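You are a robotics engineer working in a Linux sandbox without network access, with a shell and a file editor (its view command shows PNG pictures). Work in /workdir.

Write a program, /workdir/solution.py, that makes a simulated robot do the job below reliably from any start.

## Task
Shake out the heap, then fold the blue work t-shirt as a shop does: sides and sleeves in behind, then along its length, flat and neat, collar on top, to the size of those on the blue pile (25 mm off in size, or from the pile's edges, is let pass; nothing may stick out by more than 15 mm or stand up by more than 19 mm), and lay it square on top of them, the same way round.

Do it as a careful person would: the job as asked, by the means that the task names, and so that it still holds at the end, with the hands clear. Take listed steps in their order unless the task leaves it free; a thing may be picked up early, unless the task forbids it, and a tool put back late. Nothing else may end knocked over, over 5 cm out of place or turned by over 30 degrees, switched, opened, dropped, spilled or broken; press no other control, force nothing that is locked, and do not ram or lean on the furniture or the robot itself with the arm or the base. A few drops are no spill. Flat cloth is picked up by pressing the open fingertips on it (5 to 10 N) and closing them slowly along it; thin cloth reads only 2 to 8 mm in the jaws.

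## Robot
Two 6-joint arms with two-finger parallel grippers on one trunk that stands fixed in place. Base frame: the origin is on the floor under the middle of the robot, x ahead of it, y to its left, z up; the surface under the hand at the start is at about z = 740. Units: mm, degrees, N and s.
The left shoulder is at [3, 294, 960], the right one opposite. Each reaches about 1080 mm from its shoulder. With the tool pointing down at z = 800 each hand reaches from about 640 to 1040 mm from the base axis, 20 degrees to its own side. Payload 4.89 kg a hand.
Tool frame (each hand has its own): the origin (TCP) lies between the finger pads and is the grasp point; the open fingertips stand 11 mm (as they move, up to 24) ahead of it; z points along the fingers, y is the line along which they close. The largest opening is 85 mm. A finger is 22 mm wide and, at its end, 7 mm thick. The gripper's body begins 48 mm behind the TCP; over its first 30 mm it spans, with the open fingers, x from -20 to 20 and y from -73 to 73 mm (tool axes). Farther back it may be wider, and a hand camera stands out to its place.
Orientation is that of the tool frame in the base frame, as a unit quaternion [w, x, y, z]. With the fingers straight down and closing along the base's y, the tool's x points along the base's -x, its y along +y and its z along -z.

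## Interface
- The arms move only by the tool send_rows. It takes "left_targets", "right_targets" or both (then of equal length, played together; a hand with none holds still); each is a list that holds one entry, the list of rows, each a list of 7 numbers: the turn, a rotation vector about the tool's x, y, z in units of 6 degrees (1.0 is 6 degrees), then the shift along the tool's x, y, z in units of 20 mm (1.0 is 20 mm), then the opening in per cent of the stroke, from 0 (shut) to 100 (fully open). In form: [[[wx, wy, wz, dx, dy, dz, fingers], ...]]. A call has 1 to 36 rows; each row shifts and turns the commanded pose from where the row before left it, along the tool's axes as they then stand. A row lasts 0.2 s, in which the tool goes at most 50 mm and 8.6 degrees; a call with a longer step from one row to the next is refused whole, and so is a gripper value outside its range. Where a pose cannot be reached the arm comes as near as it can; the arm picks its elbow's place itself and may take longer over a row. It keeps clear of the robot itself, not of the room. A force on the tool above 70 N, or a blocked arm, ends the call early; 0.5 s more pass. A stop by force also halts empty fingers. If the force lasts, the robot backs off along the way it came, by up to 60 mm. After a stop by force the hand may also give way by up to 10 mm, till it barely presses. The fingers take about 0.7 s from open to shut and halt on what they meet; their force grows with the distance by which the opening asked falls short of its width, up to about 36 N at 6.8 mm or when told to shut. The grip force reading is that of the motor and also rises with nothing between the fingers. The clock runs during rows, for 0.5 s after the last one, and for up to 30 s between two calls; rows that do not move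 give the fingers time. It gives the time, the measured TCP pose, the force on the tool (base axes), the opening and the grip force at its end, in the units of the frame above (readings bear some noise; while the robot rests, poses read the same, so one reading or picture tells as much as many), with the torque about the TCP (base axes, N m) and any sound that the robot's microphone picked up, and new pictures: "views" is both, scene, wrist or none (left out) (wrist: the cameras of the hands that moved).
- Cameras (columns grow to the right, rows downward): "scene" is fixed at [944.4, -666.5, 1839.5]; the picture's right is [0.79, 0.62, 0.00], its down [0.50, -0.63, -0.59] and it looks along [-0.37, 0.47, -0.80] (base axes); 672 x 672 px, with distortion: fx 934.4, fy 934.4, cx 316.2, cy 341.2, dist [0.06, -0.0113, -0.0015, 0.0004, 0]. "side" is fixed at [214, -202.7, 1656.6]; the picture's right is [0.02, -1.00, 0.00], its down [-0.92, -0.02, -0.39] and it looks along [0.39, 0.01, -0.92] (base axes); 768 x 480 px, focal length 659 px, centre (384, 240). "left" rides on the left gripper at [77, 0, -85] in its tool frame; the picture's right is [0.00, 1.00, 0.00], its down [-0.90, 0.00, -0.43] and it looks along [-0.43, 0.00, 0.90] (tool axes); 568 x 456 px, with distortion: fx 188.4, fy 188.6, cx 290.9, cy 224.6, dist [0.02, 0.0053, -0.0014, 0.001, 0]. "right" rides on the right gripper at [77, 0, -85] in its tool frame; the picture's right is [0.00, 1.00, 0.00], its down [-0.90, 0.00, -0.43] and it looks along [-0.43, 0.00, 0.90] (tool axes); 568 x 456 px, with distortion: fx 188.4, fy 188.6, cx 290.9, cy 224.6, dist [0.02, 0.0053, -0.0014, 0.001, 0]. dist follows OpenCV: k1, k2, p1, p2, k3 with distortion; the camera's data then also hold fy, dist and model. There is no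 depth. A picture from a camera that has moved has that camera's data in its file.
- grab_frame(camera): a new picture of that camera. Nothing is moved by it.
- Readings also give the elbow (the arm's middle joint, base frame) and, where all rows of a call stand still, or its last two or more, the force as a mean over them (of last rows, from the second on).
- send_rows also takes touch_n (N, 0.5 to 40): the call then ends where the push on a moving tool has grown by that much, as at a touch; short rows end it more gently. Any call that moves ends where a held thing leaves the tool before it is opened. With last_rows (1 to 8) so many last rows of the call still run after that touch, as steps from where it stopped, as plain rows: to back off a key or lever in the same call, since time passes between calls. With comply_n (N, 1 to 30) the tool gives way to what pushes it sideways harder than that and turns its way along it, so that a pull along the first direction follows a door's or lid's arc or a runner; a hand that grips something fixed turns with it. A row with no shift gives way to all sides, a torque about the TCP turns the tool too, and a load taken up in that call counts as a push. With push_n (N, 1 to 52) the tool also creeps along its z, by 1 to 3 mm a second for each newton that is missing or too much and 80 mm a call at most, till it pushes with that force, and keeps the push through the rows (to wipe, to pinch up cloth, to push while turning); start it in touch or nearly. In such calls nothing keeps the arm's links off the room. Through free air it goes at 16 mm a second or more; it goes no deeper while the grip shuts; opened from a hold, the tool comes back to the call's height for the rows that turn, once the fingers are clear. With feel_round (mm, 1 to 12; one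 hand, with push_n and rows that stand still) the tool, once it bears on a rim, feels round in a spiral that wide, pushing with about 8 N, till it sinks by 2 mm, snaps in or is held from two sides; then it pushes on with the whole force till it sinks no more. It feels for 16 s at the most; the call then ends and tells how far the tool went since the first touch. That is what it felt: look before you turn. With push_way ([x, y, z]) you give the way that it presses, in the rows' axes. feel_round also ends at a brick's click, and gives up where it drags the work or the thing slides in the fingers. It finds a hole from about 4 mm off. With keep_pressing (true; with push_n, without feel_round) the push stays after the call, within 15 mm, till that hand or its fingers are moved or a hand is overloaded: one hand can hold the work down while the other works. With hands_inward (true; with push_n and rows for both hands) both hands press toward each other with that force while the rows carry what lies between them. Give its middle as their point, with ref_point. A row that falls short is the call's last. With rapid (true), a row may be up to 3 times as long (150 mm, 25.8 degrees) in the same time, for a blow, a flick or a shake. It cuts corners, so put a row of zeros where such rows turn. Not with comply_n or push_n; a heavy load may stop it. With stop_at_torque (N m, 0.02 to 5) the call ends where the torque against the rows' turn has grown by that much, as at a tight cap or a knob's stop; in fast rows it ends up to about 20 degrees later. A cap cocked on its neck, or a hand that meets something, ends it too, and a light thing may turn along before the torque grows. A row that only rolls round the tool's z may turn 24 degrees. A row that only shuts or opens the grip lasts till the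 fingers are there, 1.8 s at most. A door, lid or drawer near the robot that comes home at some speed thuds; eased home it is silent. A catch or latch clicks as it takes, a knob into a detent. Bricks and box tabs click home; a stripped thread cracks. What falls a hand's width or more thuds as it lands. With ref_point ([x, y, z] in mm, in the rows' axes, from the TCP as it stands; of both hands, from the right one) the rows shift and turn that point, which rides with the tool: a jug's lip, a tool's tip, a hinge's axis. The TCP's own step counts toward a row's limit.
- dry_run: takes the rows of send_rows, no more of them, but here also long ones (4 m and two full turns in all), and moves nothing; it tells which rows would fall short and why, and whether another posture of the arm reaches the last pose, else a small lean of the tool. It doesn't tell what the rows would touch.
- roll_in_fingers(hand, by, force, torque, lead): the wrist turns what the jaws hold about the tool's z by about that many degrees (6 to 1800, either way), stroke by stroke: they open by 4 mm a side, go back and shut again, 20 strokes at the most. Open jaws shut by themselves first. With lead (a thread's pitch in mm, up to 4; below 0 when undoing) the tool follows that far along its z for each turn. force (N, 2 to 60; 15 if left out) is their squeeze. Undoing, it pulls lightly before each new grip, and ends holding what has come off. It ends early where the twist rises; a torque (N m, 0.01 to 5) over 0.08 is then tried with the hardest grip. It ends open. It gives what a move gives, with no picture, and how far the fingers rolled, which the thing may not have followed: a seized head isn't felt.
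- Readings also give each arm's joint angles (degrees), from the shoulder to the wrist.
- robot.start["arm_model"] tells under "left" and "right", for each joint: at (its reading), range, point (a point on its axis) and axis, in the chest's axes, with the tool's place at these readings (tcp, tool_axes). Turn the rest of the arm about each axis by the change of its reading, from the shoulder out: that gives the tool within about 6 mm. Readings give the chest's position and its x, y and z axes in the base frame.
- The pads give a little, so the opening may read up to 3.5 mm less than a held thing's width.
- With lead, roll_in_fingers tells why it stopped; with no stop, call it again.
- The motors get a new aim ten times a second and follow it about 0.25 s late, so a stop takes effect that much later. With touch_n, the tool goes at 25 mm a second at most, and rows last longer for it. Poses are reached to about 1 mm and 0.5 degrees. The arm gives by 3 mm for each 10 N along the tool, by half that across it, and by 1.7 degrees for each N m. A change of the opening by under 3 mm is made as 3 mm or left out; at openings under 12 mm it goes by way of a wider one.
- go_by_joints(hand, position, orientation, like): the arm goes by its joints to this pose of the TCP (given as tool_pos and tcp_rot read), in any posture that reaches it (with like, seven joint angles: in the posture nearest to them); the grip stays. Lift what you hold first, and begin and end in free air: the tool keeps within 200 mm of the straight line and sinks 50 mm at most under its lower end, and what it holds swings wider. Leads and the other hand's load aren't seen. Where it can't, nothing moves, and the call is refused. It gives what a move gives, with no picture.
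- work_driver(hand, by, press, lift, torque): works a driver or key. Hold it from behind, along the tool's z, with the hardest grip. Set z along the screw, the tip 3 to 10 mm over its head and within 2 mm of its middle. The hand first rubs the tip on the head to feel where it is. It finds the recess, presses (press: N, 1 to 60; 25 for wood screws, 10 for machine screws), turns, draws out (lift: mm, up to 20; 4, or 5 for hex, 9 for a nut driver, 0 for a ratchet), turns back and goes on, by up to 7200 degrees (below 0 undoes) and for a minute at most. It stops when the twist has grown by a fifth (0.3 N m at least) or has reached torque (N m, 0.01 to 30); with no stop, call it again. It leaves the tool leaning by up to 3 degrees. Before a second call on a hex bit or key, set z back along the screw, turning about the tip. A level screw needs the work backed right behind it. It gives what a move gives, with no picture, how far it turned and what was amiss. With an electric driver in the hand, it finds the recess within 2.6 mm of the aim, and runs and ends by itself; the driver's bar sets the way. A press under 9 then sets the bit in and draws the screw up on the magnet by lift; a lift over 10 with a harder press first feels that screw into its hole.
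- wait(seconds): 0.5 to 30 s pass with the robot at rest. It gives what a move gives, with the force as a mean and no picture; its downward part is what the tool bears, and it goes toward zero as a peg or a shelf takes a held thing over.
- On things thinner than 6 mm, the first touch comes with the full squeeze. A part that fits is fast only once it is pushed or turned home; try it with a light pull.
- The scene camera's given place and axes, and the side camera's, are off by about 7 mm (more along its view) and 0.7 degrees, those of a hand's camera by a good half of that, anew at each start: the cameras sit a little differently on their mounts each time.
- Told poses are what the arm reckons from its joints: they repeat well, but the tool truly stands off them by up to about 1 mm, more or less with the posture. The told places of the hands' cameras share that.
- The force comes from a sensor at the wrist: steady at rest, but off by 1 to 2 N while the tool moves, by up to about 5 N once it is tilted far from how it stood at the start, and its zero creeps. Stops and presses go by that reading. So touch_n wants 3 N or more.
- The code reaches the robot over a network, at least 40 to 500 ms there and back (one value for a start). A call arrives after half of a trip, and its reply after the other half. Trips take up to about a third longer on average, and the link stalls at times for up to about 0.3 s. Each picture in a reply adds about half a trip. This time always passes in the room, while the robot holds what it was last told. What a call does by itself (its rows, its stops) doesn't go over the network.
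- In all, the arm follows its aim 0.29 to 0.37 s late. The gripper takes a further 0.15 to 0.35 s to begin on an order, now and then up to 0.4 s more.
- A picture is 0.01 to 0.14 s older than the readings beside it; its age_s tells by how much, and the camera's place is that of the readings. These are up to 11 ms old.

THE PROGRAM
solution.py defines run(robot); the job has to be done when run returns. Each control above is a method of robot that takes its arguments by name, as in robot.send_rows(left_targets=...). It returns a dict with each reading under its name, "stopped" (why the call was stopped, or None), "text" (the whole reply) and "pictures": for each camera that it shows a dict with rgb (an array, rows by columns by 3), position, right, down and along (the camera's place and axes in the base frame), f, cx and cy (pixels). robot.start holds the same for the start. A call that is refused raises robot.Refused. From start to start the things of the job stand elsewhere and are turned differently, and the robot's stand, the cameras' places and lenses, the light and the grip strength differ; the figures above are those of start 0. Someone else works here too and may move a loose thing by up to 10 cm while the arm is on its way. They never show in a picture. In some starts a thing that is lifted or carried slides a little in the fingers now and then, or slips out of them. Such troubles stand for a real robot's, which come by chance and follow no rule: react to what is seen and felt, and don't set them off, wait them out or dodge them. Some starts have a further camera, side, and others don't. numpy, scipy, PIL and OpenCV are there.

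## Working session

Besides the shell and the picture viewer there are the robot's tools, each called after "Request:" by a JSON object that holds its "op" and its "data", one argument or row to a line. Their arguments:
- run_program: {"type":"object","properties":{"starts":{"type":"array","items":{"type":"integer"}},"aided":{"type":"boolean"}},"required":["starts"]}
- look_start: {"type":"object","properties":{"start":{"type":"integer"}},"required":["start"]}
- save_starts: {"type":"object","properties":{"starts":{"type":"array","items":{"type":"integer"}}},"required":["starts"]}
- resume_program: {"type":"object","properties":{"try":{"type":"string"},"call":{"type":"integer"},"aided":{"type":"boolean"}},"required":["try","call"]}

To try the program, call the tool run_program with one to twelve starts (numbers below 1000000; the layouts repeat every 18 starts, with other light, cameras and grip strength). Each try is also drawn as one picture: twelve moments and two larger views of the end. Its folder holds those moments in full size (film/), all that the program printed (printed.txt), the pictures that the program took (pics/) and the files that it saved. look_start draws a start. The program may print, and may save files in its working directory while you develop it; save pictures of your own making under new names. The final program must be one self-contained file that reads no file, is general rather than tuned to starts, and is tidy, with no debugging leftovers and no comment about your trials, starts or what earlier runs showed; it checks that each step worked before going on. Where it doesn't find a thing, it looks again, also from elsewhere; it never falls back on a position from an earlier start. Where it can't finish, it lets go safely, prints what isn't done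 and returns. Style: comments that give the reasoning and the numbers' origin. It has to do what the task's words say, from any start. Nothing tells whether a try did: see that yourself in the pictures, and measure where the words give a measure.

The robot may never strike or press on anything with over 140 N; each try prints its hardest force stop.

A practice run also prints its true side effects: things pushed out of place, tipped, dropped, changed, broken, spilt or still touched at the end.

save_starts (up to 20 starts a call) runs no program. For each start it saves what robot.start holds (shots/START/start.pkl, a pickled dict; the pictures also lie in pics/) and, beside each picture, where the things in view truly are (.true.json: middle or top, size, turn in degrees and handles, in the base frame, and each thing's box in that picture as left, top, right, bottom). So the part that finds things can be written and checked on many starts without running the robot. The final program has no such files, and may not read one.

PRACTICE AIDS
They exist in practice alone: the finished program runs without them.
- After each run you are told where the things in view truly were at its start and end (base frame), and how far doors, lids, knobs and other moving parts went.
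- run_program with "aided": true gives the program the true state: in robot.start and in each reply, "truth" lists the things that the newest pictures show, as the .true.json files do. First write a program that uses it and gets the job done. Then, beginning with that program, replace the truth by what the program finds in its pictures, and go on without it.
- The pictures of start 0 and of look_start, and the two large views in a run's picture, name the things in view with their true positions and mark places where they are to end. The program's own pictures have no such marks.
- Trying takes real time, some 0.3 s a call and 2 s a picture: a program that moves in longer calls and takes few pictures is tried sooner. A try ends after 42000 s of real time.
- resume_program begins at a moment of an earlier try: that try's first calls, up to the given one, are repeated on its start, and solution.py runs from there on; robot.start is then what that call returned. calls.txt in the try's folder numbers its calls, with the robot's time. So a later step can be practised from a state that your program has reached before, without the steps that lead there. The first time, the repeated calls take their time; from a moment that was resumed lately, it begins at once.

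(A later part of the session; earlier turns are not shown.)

Request:
{"op": "run_program", "data": {
  "starts": [184,190,191,193,196,197,205,1063,100002,424244,654323,777776]
}}

```text
start 184: the program ran to its end; ended at 207 s after 52 calls; force stops 0; side effects: none; picture: runs/050_start184/film.png
truly, at the start (base frame, mm): blue work t-shirt middle [540.0, -84.0, 780.0], its own corners (two of the hem, then the upper outer ends) [[421.0, -80.0, 742.0], [550.0, -64.0, 741.0], [442.0, -194.0, 741.0], [463.0, -18.0, 741.0]], the middle of its top edge [674.0, -103.0, 745.0], 13% lying open; folded blue work t-shirt middle [496.0, -375.0, 769.0], turned -90.0 degrees; folded blue work t-shirt middle [502.0, -384.0, 749.0], turned -93.0 degrees
truly, at the end (base frame, mm): blue work t-shirt middle [480.0, -378.0, 793.0], its own corners (two of the hem, then the upper outer ends) [[641.0, -302.0, 786.0], [636.0, -442.0, 793.0], [554.0, -423.0, 788.0], [569.0, -424.0, 803.0]], the middle of its top edge [650.0, -372.0, 781.0], 27% lying open
The shirt lies folded on the pile.

start 190: the program ran to its end; ended at 232 s after 60 calls; force stops 0; side effects: none; picture: runs/050_start190/film.png
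truly, at the start (base frame, mm): blue work t-shirt middle [624.0, 47.0, 780.0], its own corners (two of the hem, then the upper outer ends) [[508.0, 72.0, 742.0], [638.0, 64.0, 742.0], [508.0, -44.0, 741.0], [561.0, 126.0, 741.0]], the middle of its top edge [753.0, 4.0, 745.0], 13% lying open; folded blue work t-shirt middle [578.0, -330.0, 769.0], turned -80.0 degrees; folded blue work t-shirt middle [583.0, -329.0, 749.0], turned -82.0 degrees
truly, at the end (base frame, mm): blue work t-shirt middle [562.0, -336.0, 792.0], its own corners (two of the hem, then the upper outer ends) [[698.0, -267.0, 793.0], [707.0, -387.0, 784.0], [651.0, -316.0, 784.0], [645.0, -385.0, 802.0]], the middle of its top edge [742.0, -288.0, 781.0], 28% lying open
The shirt lies folded on the pile.

start 191: the program ran to its end; ended at 205 s after 51 calls; force stops 0; side effects: none; picture: runs/050_start191/film.png
truly, at the start (base frame, mm): blue work t-shirt middle [454.0, -151.0, 780.0], its own corners (two of the hem, then the upper outer ends) [[335.0, -158.0, 742.0], [463.0, -131.0, 742.0], [366.0, -269.0, 741.0], [372.0, -92.0, 741.0]], the middle of its top edge [589.0, -159.0, 745.0], 13% lying open; folded blue work t-shirt middle [439.0, -493.0, 769.0], turned -89.0 degrees; folded blue work t-shirt middle [445.0, -501.0, 749.0], turned -92.0 degrees
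truly, at the end (base frame, mm): blue work t-shirt middle [426.0, -496.0, 794.0], its own corners (two of the hem, then the upper outer ends) [[568.0, -462.0, 786.0], [563.0, -556.0, 784.0], [488.0, -483.0, 789.0], [516.0, -548.0, 803.0]], the middle of its top edge [603.0, -496.0, 781.0], 27% lying open
The shirt lies folded on the pile.

start 193: the program ran to its end; ended at 247 s after 60 calls; force stops 0; side effects: none; picture: runs/050_start193/film.png
truly, at the start (base frame, mm): blue work t-shirt middle [669.0, 26.0, 780.0], its own corners (two of the hem, then the upper outer ends) [[552.0, 49.0, 742.0], [683.0, 44.0, 742.0], [555.0, -67.0, 741.0], [604.0, 104.0, 741.0]], the middle of its top edge [798.0, -15.0, 745.0], 13% lying open; folded blue work t-shirt middle [577.0, -324.0, 769.0], turned -83.0 degrees; folded blue work t-shirt middle [581.0, -325.0, 749.0], turned -86.0 degrees
truly, at the end (base frame, mm): blue work t-shirt middle [561.0, -323.0, 792.0], its own corners (two of the hem, then the upper outer ends) [[691.0, -263.0, 797.0], [707.0, -364.0, 790.0], [643.0, -299.0, 784.0], [653.0, -367.0, 797.0]], the middle of its top edge [740.0, -286.0, 781.0], 28% lying open
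The shirt lies folded on the pile.

start 196: the program ran to its end; ended at 266 s after 61 calls; force stops 0; side effects: none; picture: runs/050_start196/film.png
truly, at the start (base frame, mm): blue work t-shirt middle [489.0, -77.0, 780.0], its own corners (two of the hem, then the upper outer ends) [[373.0, -47.0, 742.0], [503.0, -60.0, 742.0], [369.0, -163.0, 741.0], [428.0, 4.0, 741.0]], the middle of its top edge [615.0, -125.0, 745.0], 13% lying open; folded blue work t-shirt middle [465.0, -510.0, 769.0], turned -86.0 degrees; folded blue work t-shirt middle [470.0, -514.0, 749.0], turned -89.0 degrees
truly, at the end (base frame, mm): blue work t-shirt middle [456.0, -513.0, 793.0], its own corners (two of the hem, then the upper outer ends) [[581.0, -475.0, 796.0], [593.0, -555.0, 796.0], [555.0, -466.0, 800.0], [543.0, -566.0, 798.0]], the middle of its top edge [640.0, -484.0, 781.0], 28% lying open
The shirt lies folded on the pile.

start 197: the program ran to its end; ended at 844 s after 213 calls; force stops 0; side effects: none; picture: runs/050_start197/film.png
truly, at the start (base frame, mm): blue work t-shirt middle [664.0, 1.0, 780.0], its own corners (two of the hem, then the upper outer ends) [[557.0, 53.0, 742.0], [681.0, 14.0, 742.0], [529.0, -59.0, 741.0], [621.0, 93.0, 741.0]], the middle of its top edge [778.0, -72.0, 745.0], 13% lying open; folded blue work t-shirt middle [627.0, -258.0, 769.0], turned -99.0 degrees; folded blue work t-shirt middle [630.0, -268.0, 749.0], turned -102.0 degrees
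truly, at the end (base frame, mm): blue work t-shirt middle [600.0, -266.0, 791.0], its own corners (two of the hem, then the upper outer ends) [[771.0, -238.0, 790.0], [708.0, -365.0, 792.0], [698.0, -306.0, 788.0], [665.0, -335.0, 801.0]], the middle of its top edge [778.0, -306.0, 781.0], 29% lying open; folded blue work t-shirt middle [597.0, -292.0, 769.0], turned -113.0 degrees; folded blue work t-shirt middle [634.0, -268.0, 749.0], turned -103.0 degrees
Folding it anew: it is not of the pile's size.
Folding it anew: it hangs over the pile's edge.
Not done: it hangs over the pile's edge.

start 205: the program ran to its end; ended at 298 s after 71 calls; force stops 0; side effects: none; picture: runs/050_start205/film.png
truly, at the start (base frame, mm): blue work t-shirt middle [612.0, -193.0, 780.0], its own corners (two of the hem, then the upper outer ends) [[494.0, -180.0, 742.0], [624.0, -175.0, 742.0], [506.0, -295.0, 741.0], [541.0, -121.0, 741.0]], the middle of its top edge [745.0, -223.0, 745.0], 13% lying open; folded blue work t-shirt middle [541.0, -549.0, 769.0], turned -102.0 degrees; folded blue work t-shirt middle [542.0, -555.0, 749.0], turned -105.0 degrees
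truly, at the end (base frame, mm): blue work t-shirt middle [490.0, -563.0, 793.0], its own corners (two of the hem, then the upper outer ends) [[629.0, -503.0, 785.0], [622.0, -612.0, 793.0], [565.0, -532.0, 798.0], [585.0, -594.0, 803.0]], the middle of its top edge [670.0, -551.0, 781.0], 29% lying open
The shirt lies folded on the pile.

start 1063: the program ran to its end; ended at 205 s after 52 calls; force stops 0; side effects: none; picture: runs/050_start1063/film.png
truly, at the start (base frame, mm): blue work t-shirt middle [704.0, 53.0, 780.0], its own corners (two of the hem, then the upper outer ends) [[587.0, 36.0, 742.0], [711.0, 74.0, 742.0], [628.0, -72.0, 741.0], [617.0, 105.0, 741.0]], the middle of its top edge [840.0, 58.0, 745.0], 13% lying open; folded blue work t-shirt middle [619.0, -309.0, 769.0], turned -92.0 degrees; folded blue work t-shirt middle [625.0, -320.0, 749.0], turned -94.0 degrees
truly, at the end (base frame, mm): blue work t-shirt middle [608.0, -310.0, 793.0], its own corners (two of the hem, then the upper outer ends) [[750.0, -263.0, 789.0], [746.0, -369.0, 789.0], [692.0, -344.0, 787.0], [695.0, -357.0, 803.0]], the middle of its top edge [789.0, -296.0, 781.0], 27% lying open
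The shirt lies folded on the pile.

start 100002: the program ran to its end; ended at 201 s after 52 calls; force stops 0; side effects: none; picture: runs/050_start100002/film.png
truly, at the start (base frame, mm): blue work t-shirt middle [471.0, -233.0, 780.0], its own corners (two of the hem, then the upper outer ends) [[359.0, -273.0, 742.0], [474.0, -211.0, 742.0], [420.0, -371.0, 741.0], [376.0, -199.0, 741.0]], the middle of its top edge [603.0, -202.0, 745.0], 13% lying open; folded blue work t-shirt middle [446.0, -572.0, 769.0], turned -87.0 degrees; folded blue work t-shirt middle [451.0, -578.0, 749.0], turned -90.0 degrees
truly, at the end (base frame, mm): blue work t-shirt middle [435.0, -571.0, 794.0], its own corners (two of the hem, then the upper outer ends) [[560.0, -508.0, 788.0], [581.0, -644.0, 798.0], [504.0, -579.0, 790.0], [543.0, -551.0, 796.0]], the middle of its top edge [608.0, -571.0, 781.0], 28% lying open
The shirt lies folded on the pile.

start 424244: the program ran to its end; ended at 938 s after 254 calls; force stops 0; side effects: none; picture: runs/050_start424244/film.png
truly, at the start (base frame, mm): blue work t-shirt middle [492.0, 78.0, 780.0], its own corners (two of the hem, then the upper outer ends) [[373.0, 85.0, 742.0], [503.0, 97.0, 742.0], [391.0, -29.0, 741.0], [418.0, 146.0, 741.0]], the middle of its top edge [625.0, 54.0, 745.0], 13% lying open; folded blue work t-shirt middle [409.0, -303.0, 769.0], turned -94.0 degrees; folded blue work t-shirt middle [414.0, -316.0, 749.0], turned -96.0 degrees
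truly, at the end (base frame, mm): blue work t-shirt middle [398.0, -297.0, 793.0], its own corners (two of the hem, then the upper outer ends) [[511.0, -266.0, 803.0], [534.0, -377.0, 788.0], [485.0, -312.0, 784.0], [483.0, -300.0, 795.0]], the middle of its top edge [579.0, -302.0, 781.0], 29% lying open
Folding it anew: it does not lie flat on the pile.
Trying again: the cloth is no longer where it was seen.
The shirt lies folded on the pile.

start 654323: the program ran to its end; ended at 210 s after 52 calls; force stops 0; side effects: none; picture: runs/050_start654323/film.png
truly, at the start (base frame, mm): blue work t-shirt middle [532.0, -194.0, 780.0], its own corners (two of the hem, then the upper outer ends) [[413.0, -200.0, 742.0], [541.0, -174.0, 741.0], [444.0, -312.0, 741.0], [450.0, -134.0, 741.0]], the middle of its top edge [667.0, -202.0, 745.0], 13% lying open; folded blue work t-shirt middle [530.0, -496.0, 769.0], turned -88.0 degrees; folded blue work t-shirt middle [536.0, -502.0, 749.0], turned -91.0 degrees
truly, at the end (base frame, mm): blue work t-shirt middle [517.0, -493.0, 793.0], its own corners (two of the hem, then the upper outer ends) [[649.0, -465.0, 790.0], [656.0, -555.0, 786.0], [592.0, -488.0, 798.0], [624.0, -521.0, 795.0]], the middle of its top edge [693.0, -483.0, 781.0], 28% lying open
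The shirt lies folded on the pile.

start 777776: the program ran to its end; ended at 199 s after 51 calls; force stops 0; side effects: none; picture: runs/050_start777776/film.png
truly, at the start (base frame, mm): blue work t-shirt middle [515.0, 39.0, 780.0], its own corners (two of the hem, then the upper outer ends) [[396.0, 34.0, 742.0], [524.0, 59.0, 742.0], [426.0, -78.0, 741.0], [434.0, 99.0, 741.0]], the middle of its top edge [650.0, 29.0, 745.0], 13% lying open; folded blue work t-shirt middle [468.0, -309.0, 769.0], turned -96.0 degrees; folded blue work t-shirt middle [472.0, -323.0, 749.0], turned -99.0 degrees
truly, at the end (base frame, mm): blue work t-shirt middle [454.0, -308.0, 792.0], its own corners (two of the hem, then the upper outer ends) [[594.0, -288.0, 785.0], [585.0, -377.0, 789.0], [547.0, -296.0, 789.0], [536.0, -364.0, 802.0]], the middle of its top edge [631.0, -306.0, 781.0], 27% lying open
The shirt lies folded on the pile.
```

```bash
cd /workdir; rm -rf src_050; cp -r src src_050; C=5 W=360 python v/fin.py 050; W=310 python v/ov.py 050_start197
```

```text
100002.072 along [-180.  173.] aside [-145.  157.] width 302 bulge [4, 5] print [-76.   1.] peak 41.0 pile off [ 0. -0.] -0.1
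1063.072 along [-183.  186.] aside [-139.  143.] width 282 bulge [5, 5] print [-78.   1.] peak 42.0 pile off [-0.  0.] 0.1
184.070 along [-181.  165.] aside [-140.  143.] width 283 bulge [6, 4] print [-89.   2.] peak 46.0 pile off [0. 0.] 0.0
190.082 along [-185.  180.] aside [-143.  142.] width 285 bulge [5, 6] print [-78.  13.] peak 45.0 pile off [-0.  2.] 0.5
191.070 along [-180.  181.] aside [-140.  134.] width 273 bulge [4, 7] print [-70.  -2.] peak 40.0 pile off [-0.  2.] -0.3
193.082 along [-185.  179.] aside [-136.  152.] width 288 bulge [5, 4] print [-82.   8.] peak 34.0 pile off [-1.  0.] -0.2
196.085 along [-178.  186.] aside [-146.  136.] width 282 bulge [5, 4] print [-71.   5.] peak 42.0 pile off [-1. -0.] 0.4
197.059 along [-224.  160.] aside [-196.  394.] width 590 bulge [26, 27] print [-90.  -6.] peak None pile off [-1. -1.] -0.7
197.075 along [-218.  174.] aside [-195.  151.] width 346 bulge [26, 30] print [-90.   9.] peak None pile off [-1. -1.] -0.7
197.120 along [-289.  238.] aside [-196.  396.] width 592 bulge [29, 38] print [-83.  59.] peak None pile off [-1. -1.] -0.7
197.144 along [-216.  172.] aside [-196.  134.] width 330 bulge [20, 23] print [-92.   3.] peak None pile off [-1. -1.] -0.7
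197.260 along [-216.  165.] aside [-195.  142.] width 336 bulge [21, 26] print [-94.  18.] peak None pile off [-1. -1.] -0.7
205.095 along [-181.  181.] aside [-157.  141.] width 298 bulge [7, 5] print [-77.  -9.] peak 38.0 pile off [-40.  -6.] 15.9
424244.070 along [-179.  186.] aside [-153.  142.] width 295 bulge [7, 6] print [-79.  11.] peak 48.0 pile off [-1.  1.] 0.6
424244.301 along [-181.  181.] aside [-139.  154.] width 293 bulge [4, 4] print [-74.   9.] peak 42.0 pile off [-1.  1.] 0.6
654323.072 along [-182.  178.] aside [-146.  152.] width 299 bulge [5, 5] print [-81.   9.] peak 39.0 pile off [-0.  2.] 0.2
777776.070 along [-185.  180.] aside [-139.  146.] width 286 bulge [5, 5] print [-80.  -1.] peak 37.0 pile off [-2. -1.] -0.1
corner [378. 548.] (373, 545)
002 39 hem False 177 18 32 [209, 181, 56, 0] strip False flat False
032 197 hem True 446 -5 7 [424, 400, 396, 395] strip False flat False
045 321 hem True 460 -10 11 [480, 478, 473, 473] strip False flat True
058 155 hem False 636 1 14 [641, 625, 613, 0] strip True flat False
087 55 hem False 71 -16 6 [96, 198, 191, 141] strip False flat False
108 214 hem True 451 -4 13 [457, 409, 403, 400] strip False flat False
119 320 hem True 460 -12 20 [474, 476, 475, 475] strip False flat True
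133 152 hem False 636 1 13 [643, 627, 616, 0] strip True flat False
154 72 hem False 136 0 20 [172, 227, 191, 170] strip False flat False
174 117 hem False 398 1 125 [430, 565, 262, 0] strip False flat False
193 110 hem False 250 -26 18 [284, 353, 387, 283] strip False flat False
212 185 hem False 327 -14 20 [339, 342, 326, 369] strip False flat False
231 208 hem True 446 -5 6 [439, 401, 400, 400] strip False flat False
240 317 hem True 442 -11 16 [474, 471, 472, 477] strip False flat True
250 160 hem False 632 0 19 [641, 625, 613, 0] strip True flat False
```

View /workdir/v/e.png

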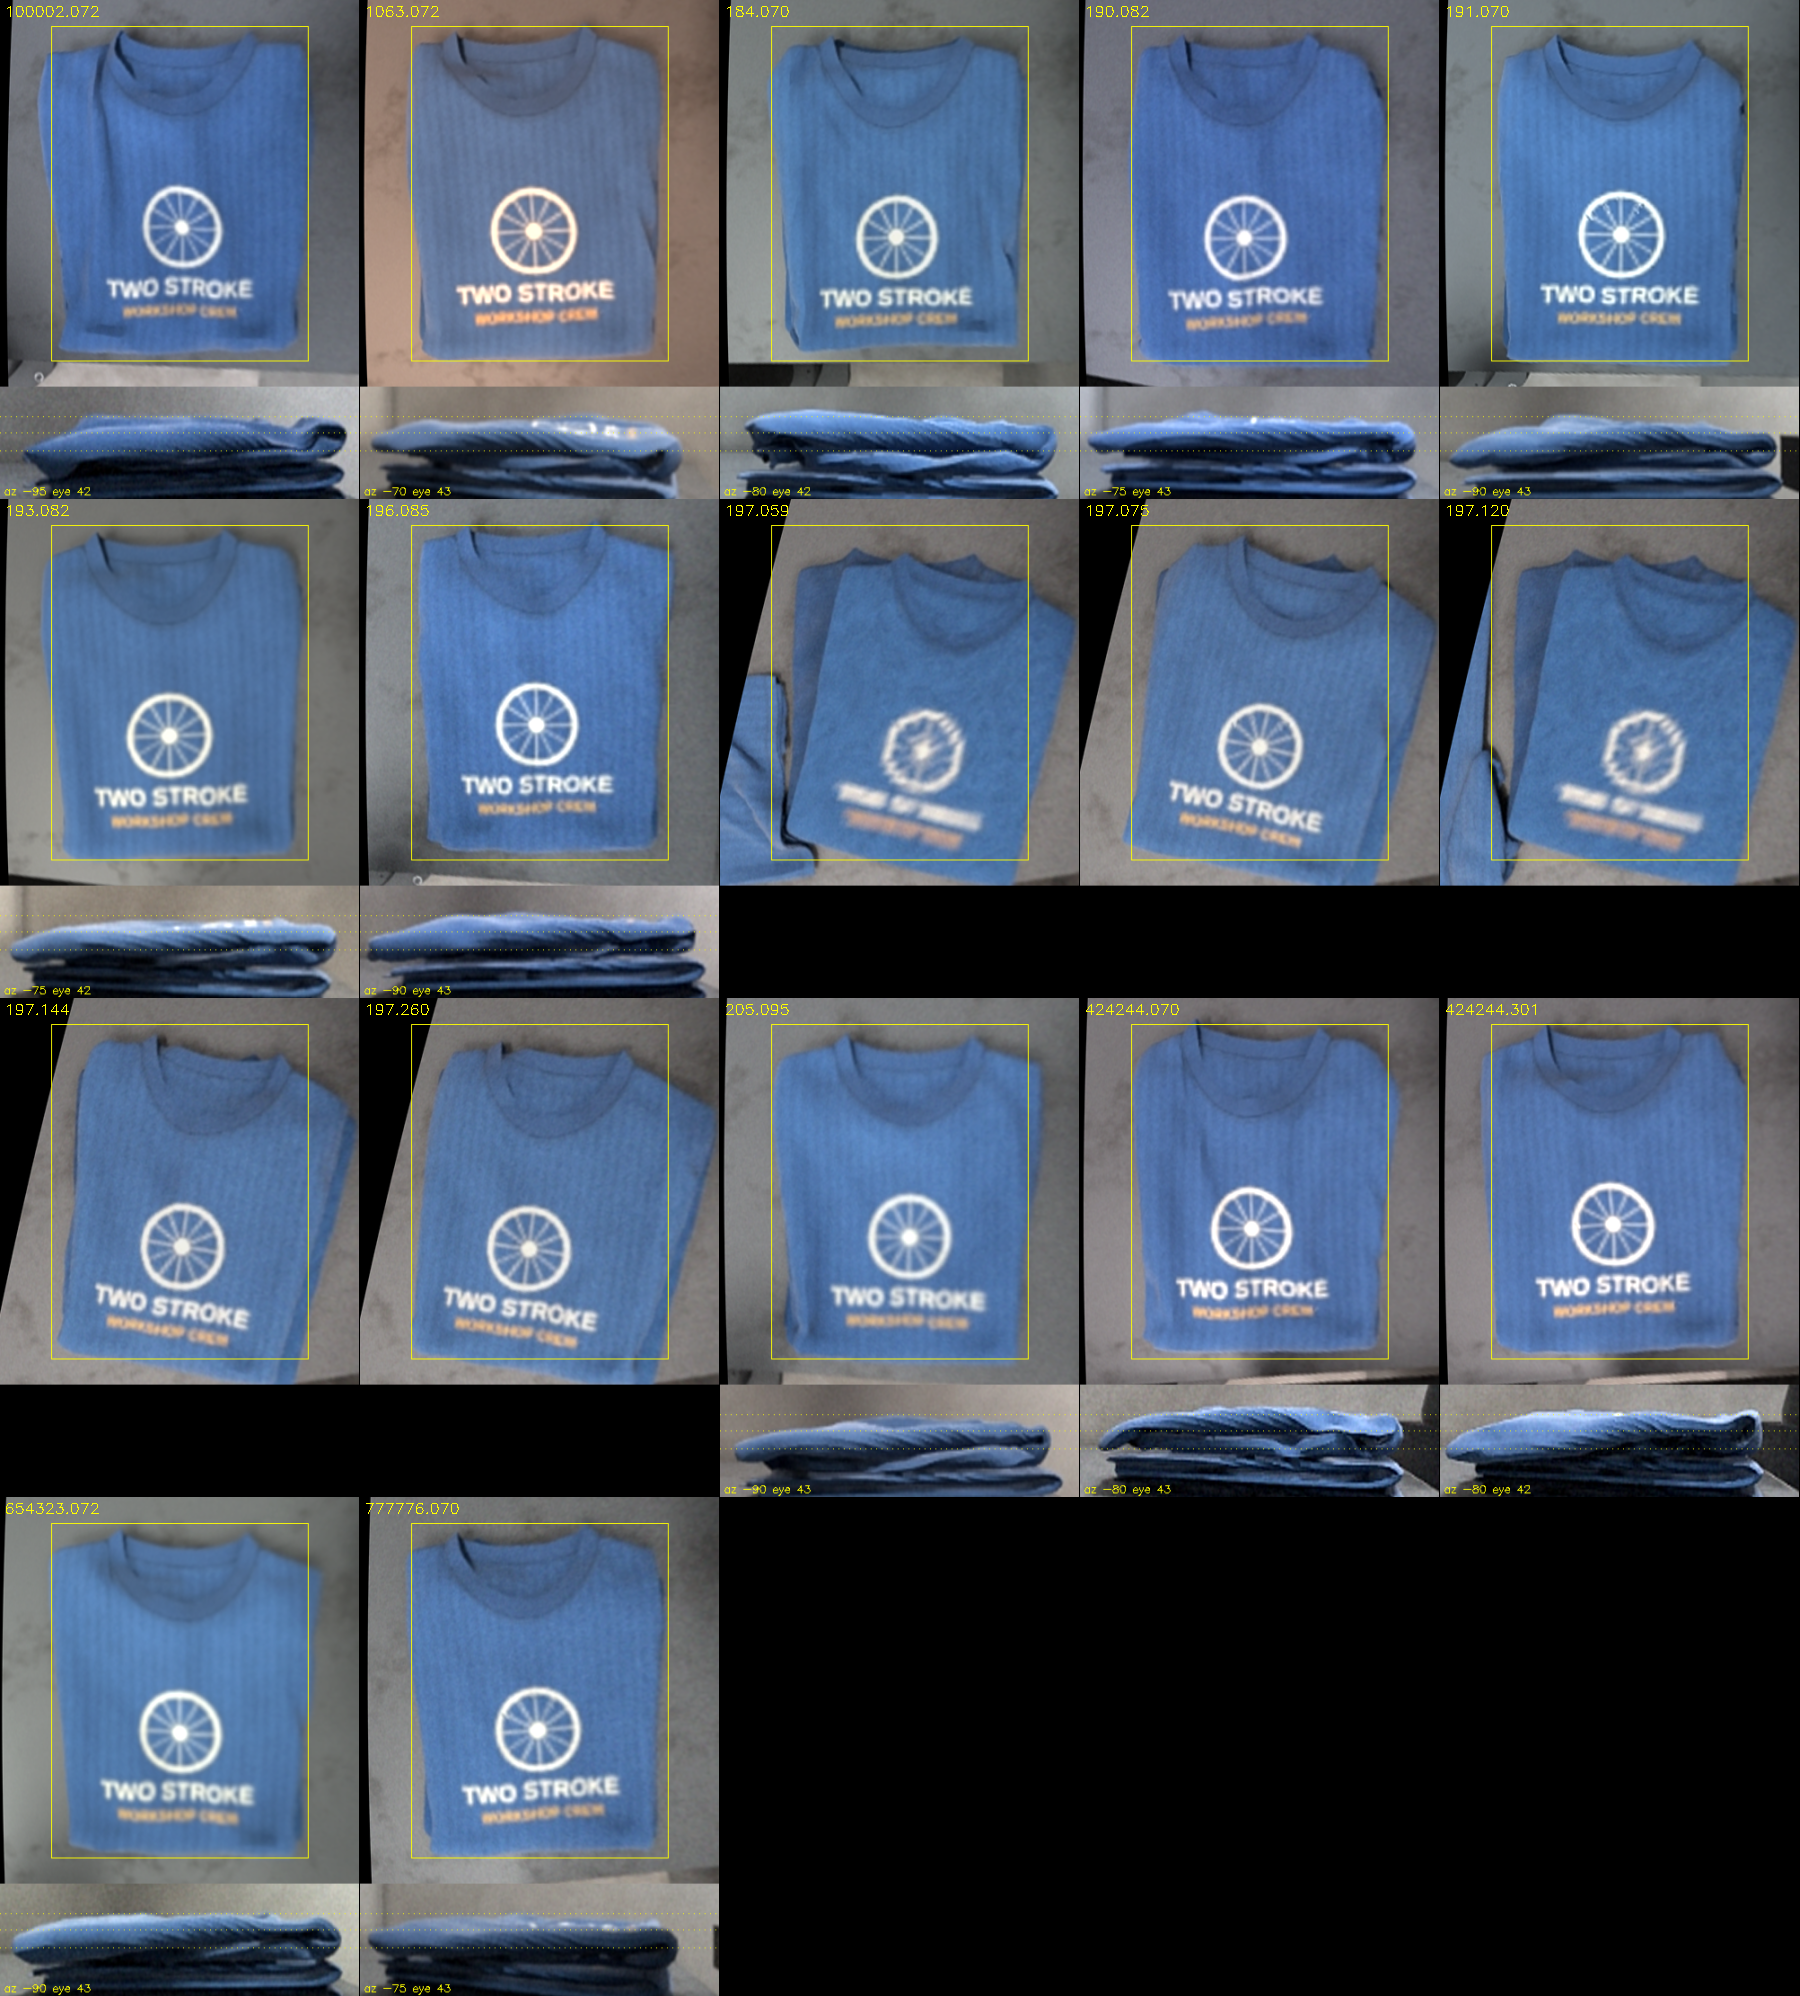

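View /workdir/v/a.png

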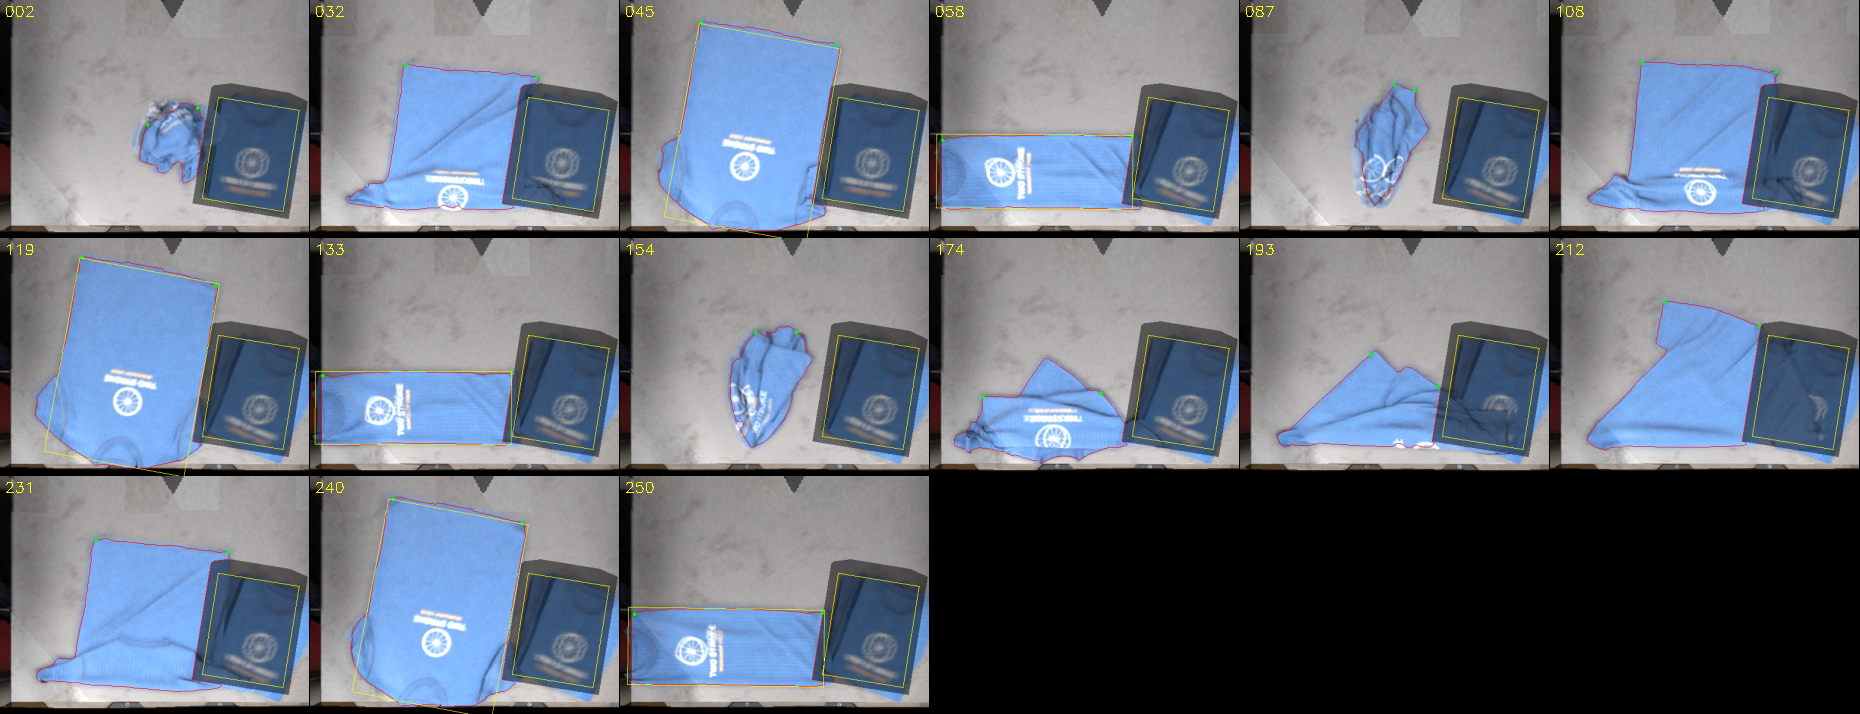

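```bash
cd /workdir && ls && wc -l src/*.py solution.py && diff -rq src src_050
```

```text
__pycache__
build.py
dev.py
ed.py
fake.py
geo.py
kin.py
leans.py
lib.py
mont.py
pics
queue
runs
shots
solution.py
src
src_023
src_024
src_034
src_038
src_041
src_042
src_043
src_044
src_049
src_050
start0
v
vt.py
   339 src/a_motion.py
   117 src/b_vision.py
   211 src/c_find.py
   545 src/d_job.py
     1 src/variants.py
   104 src/z_dev.py
  1212 solution.py
  2529 total
```

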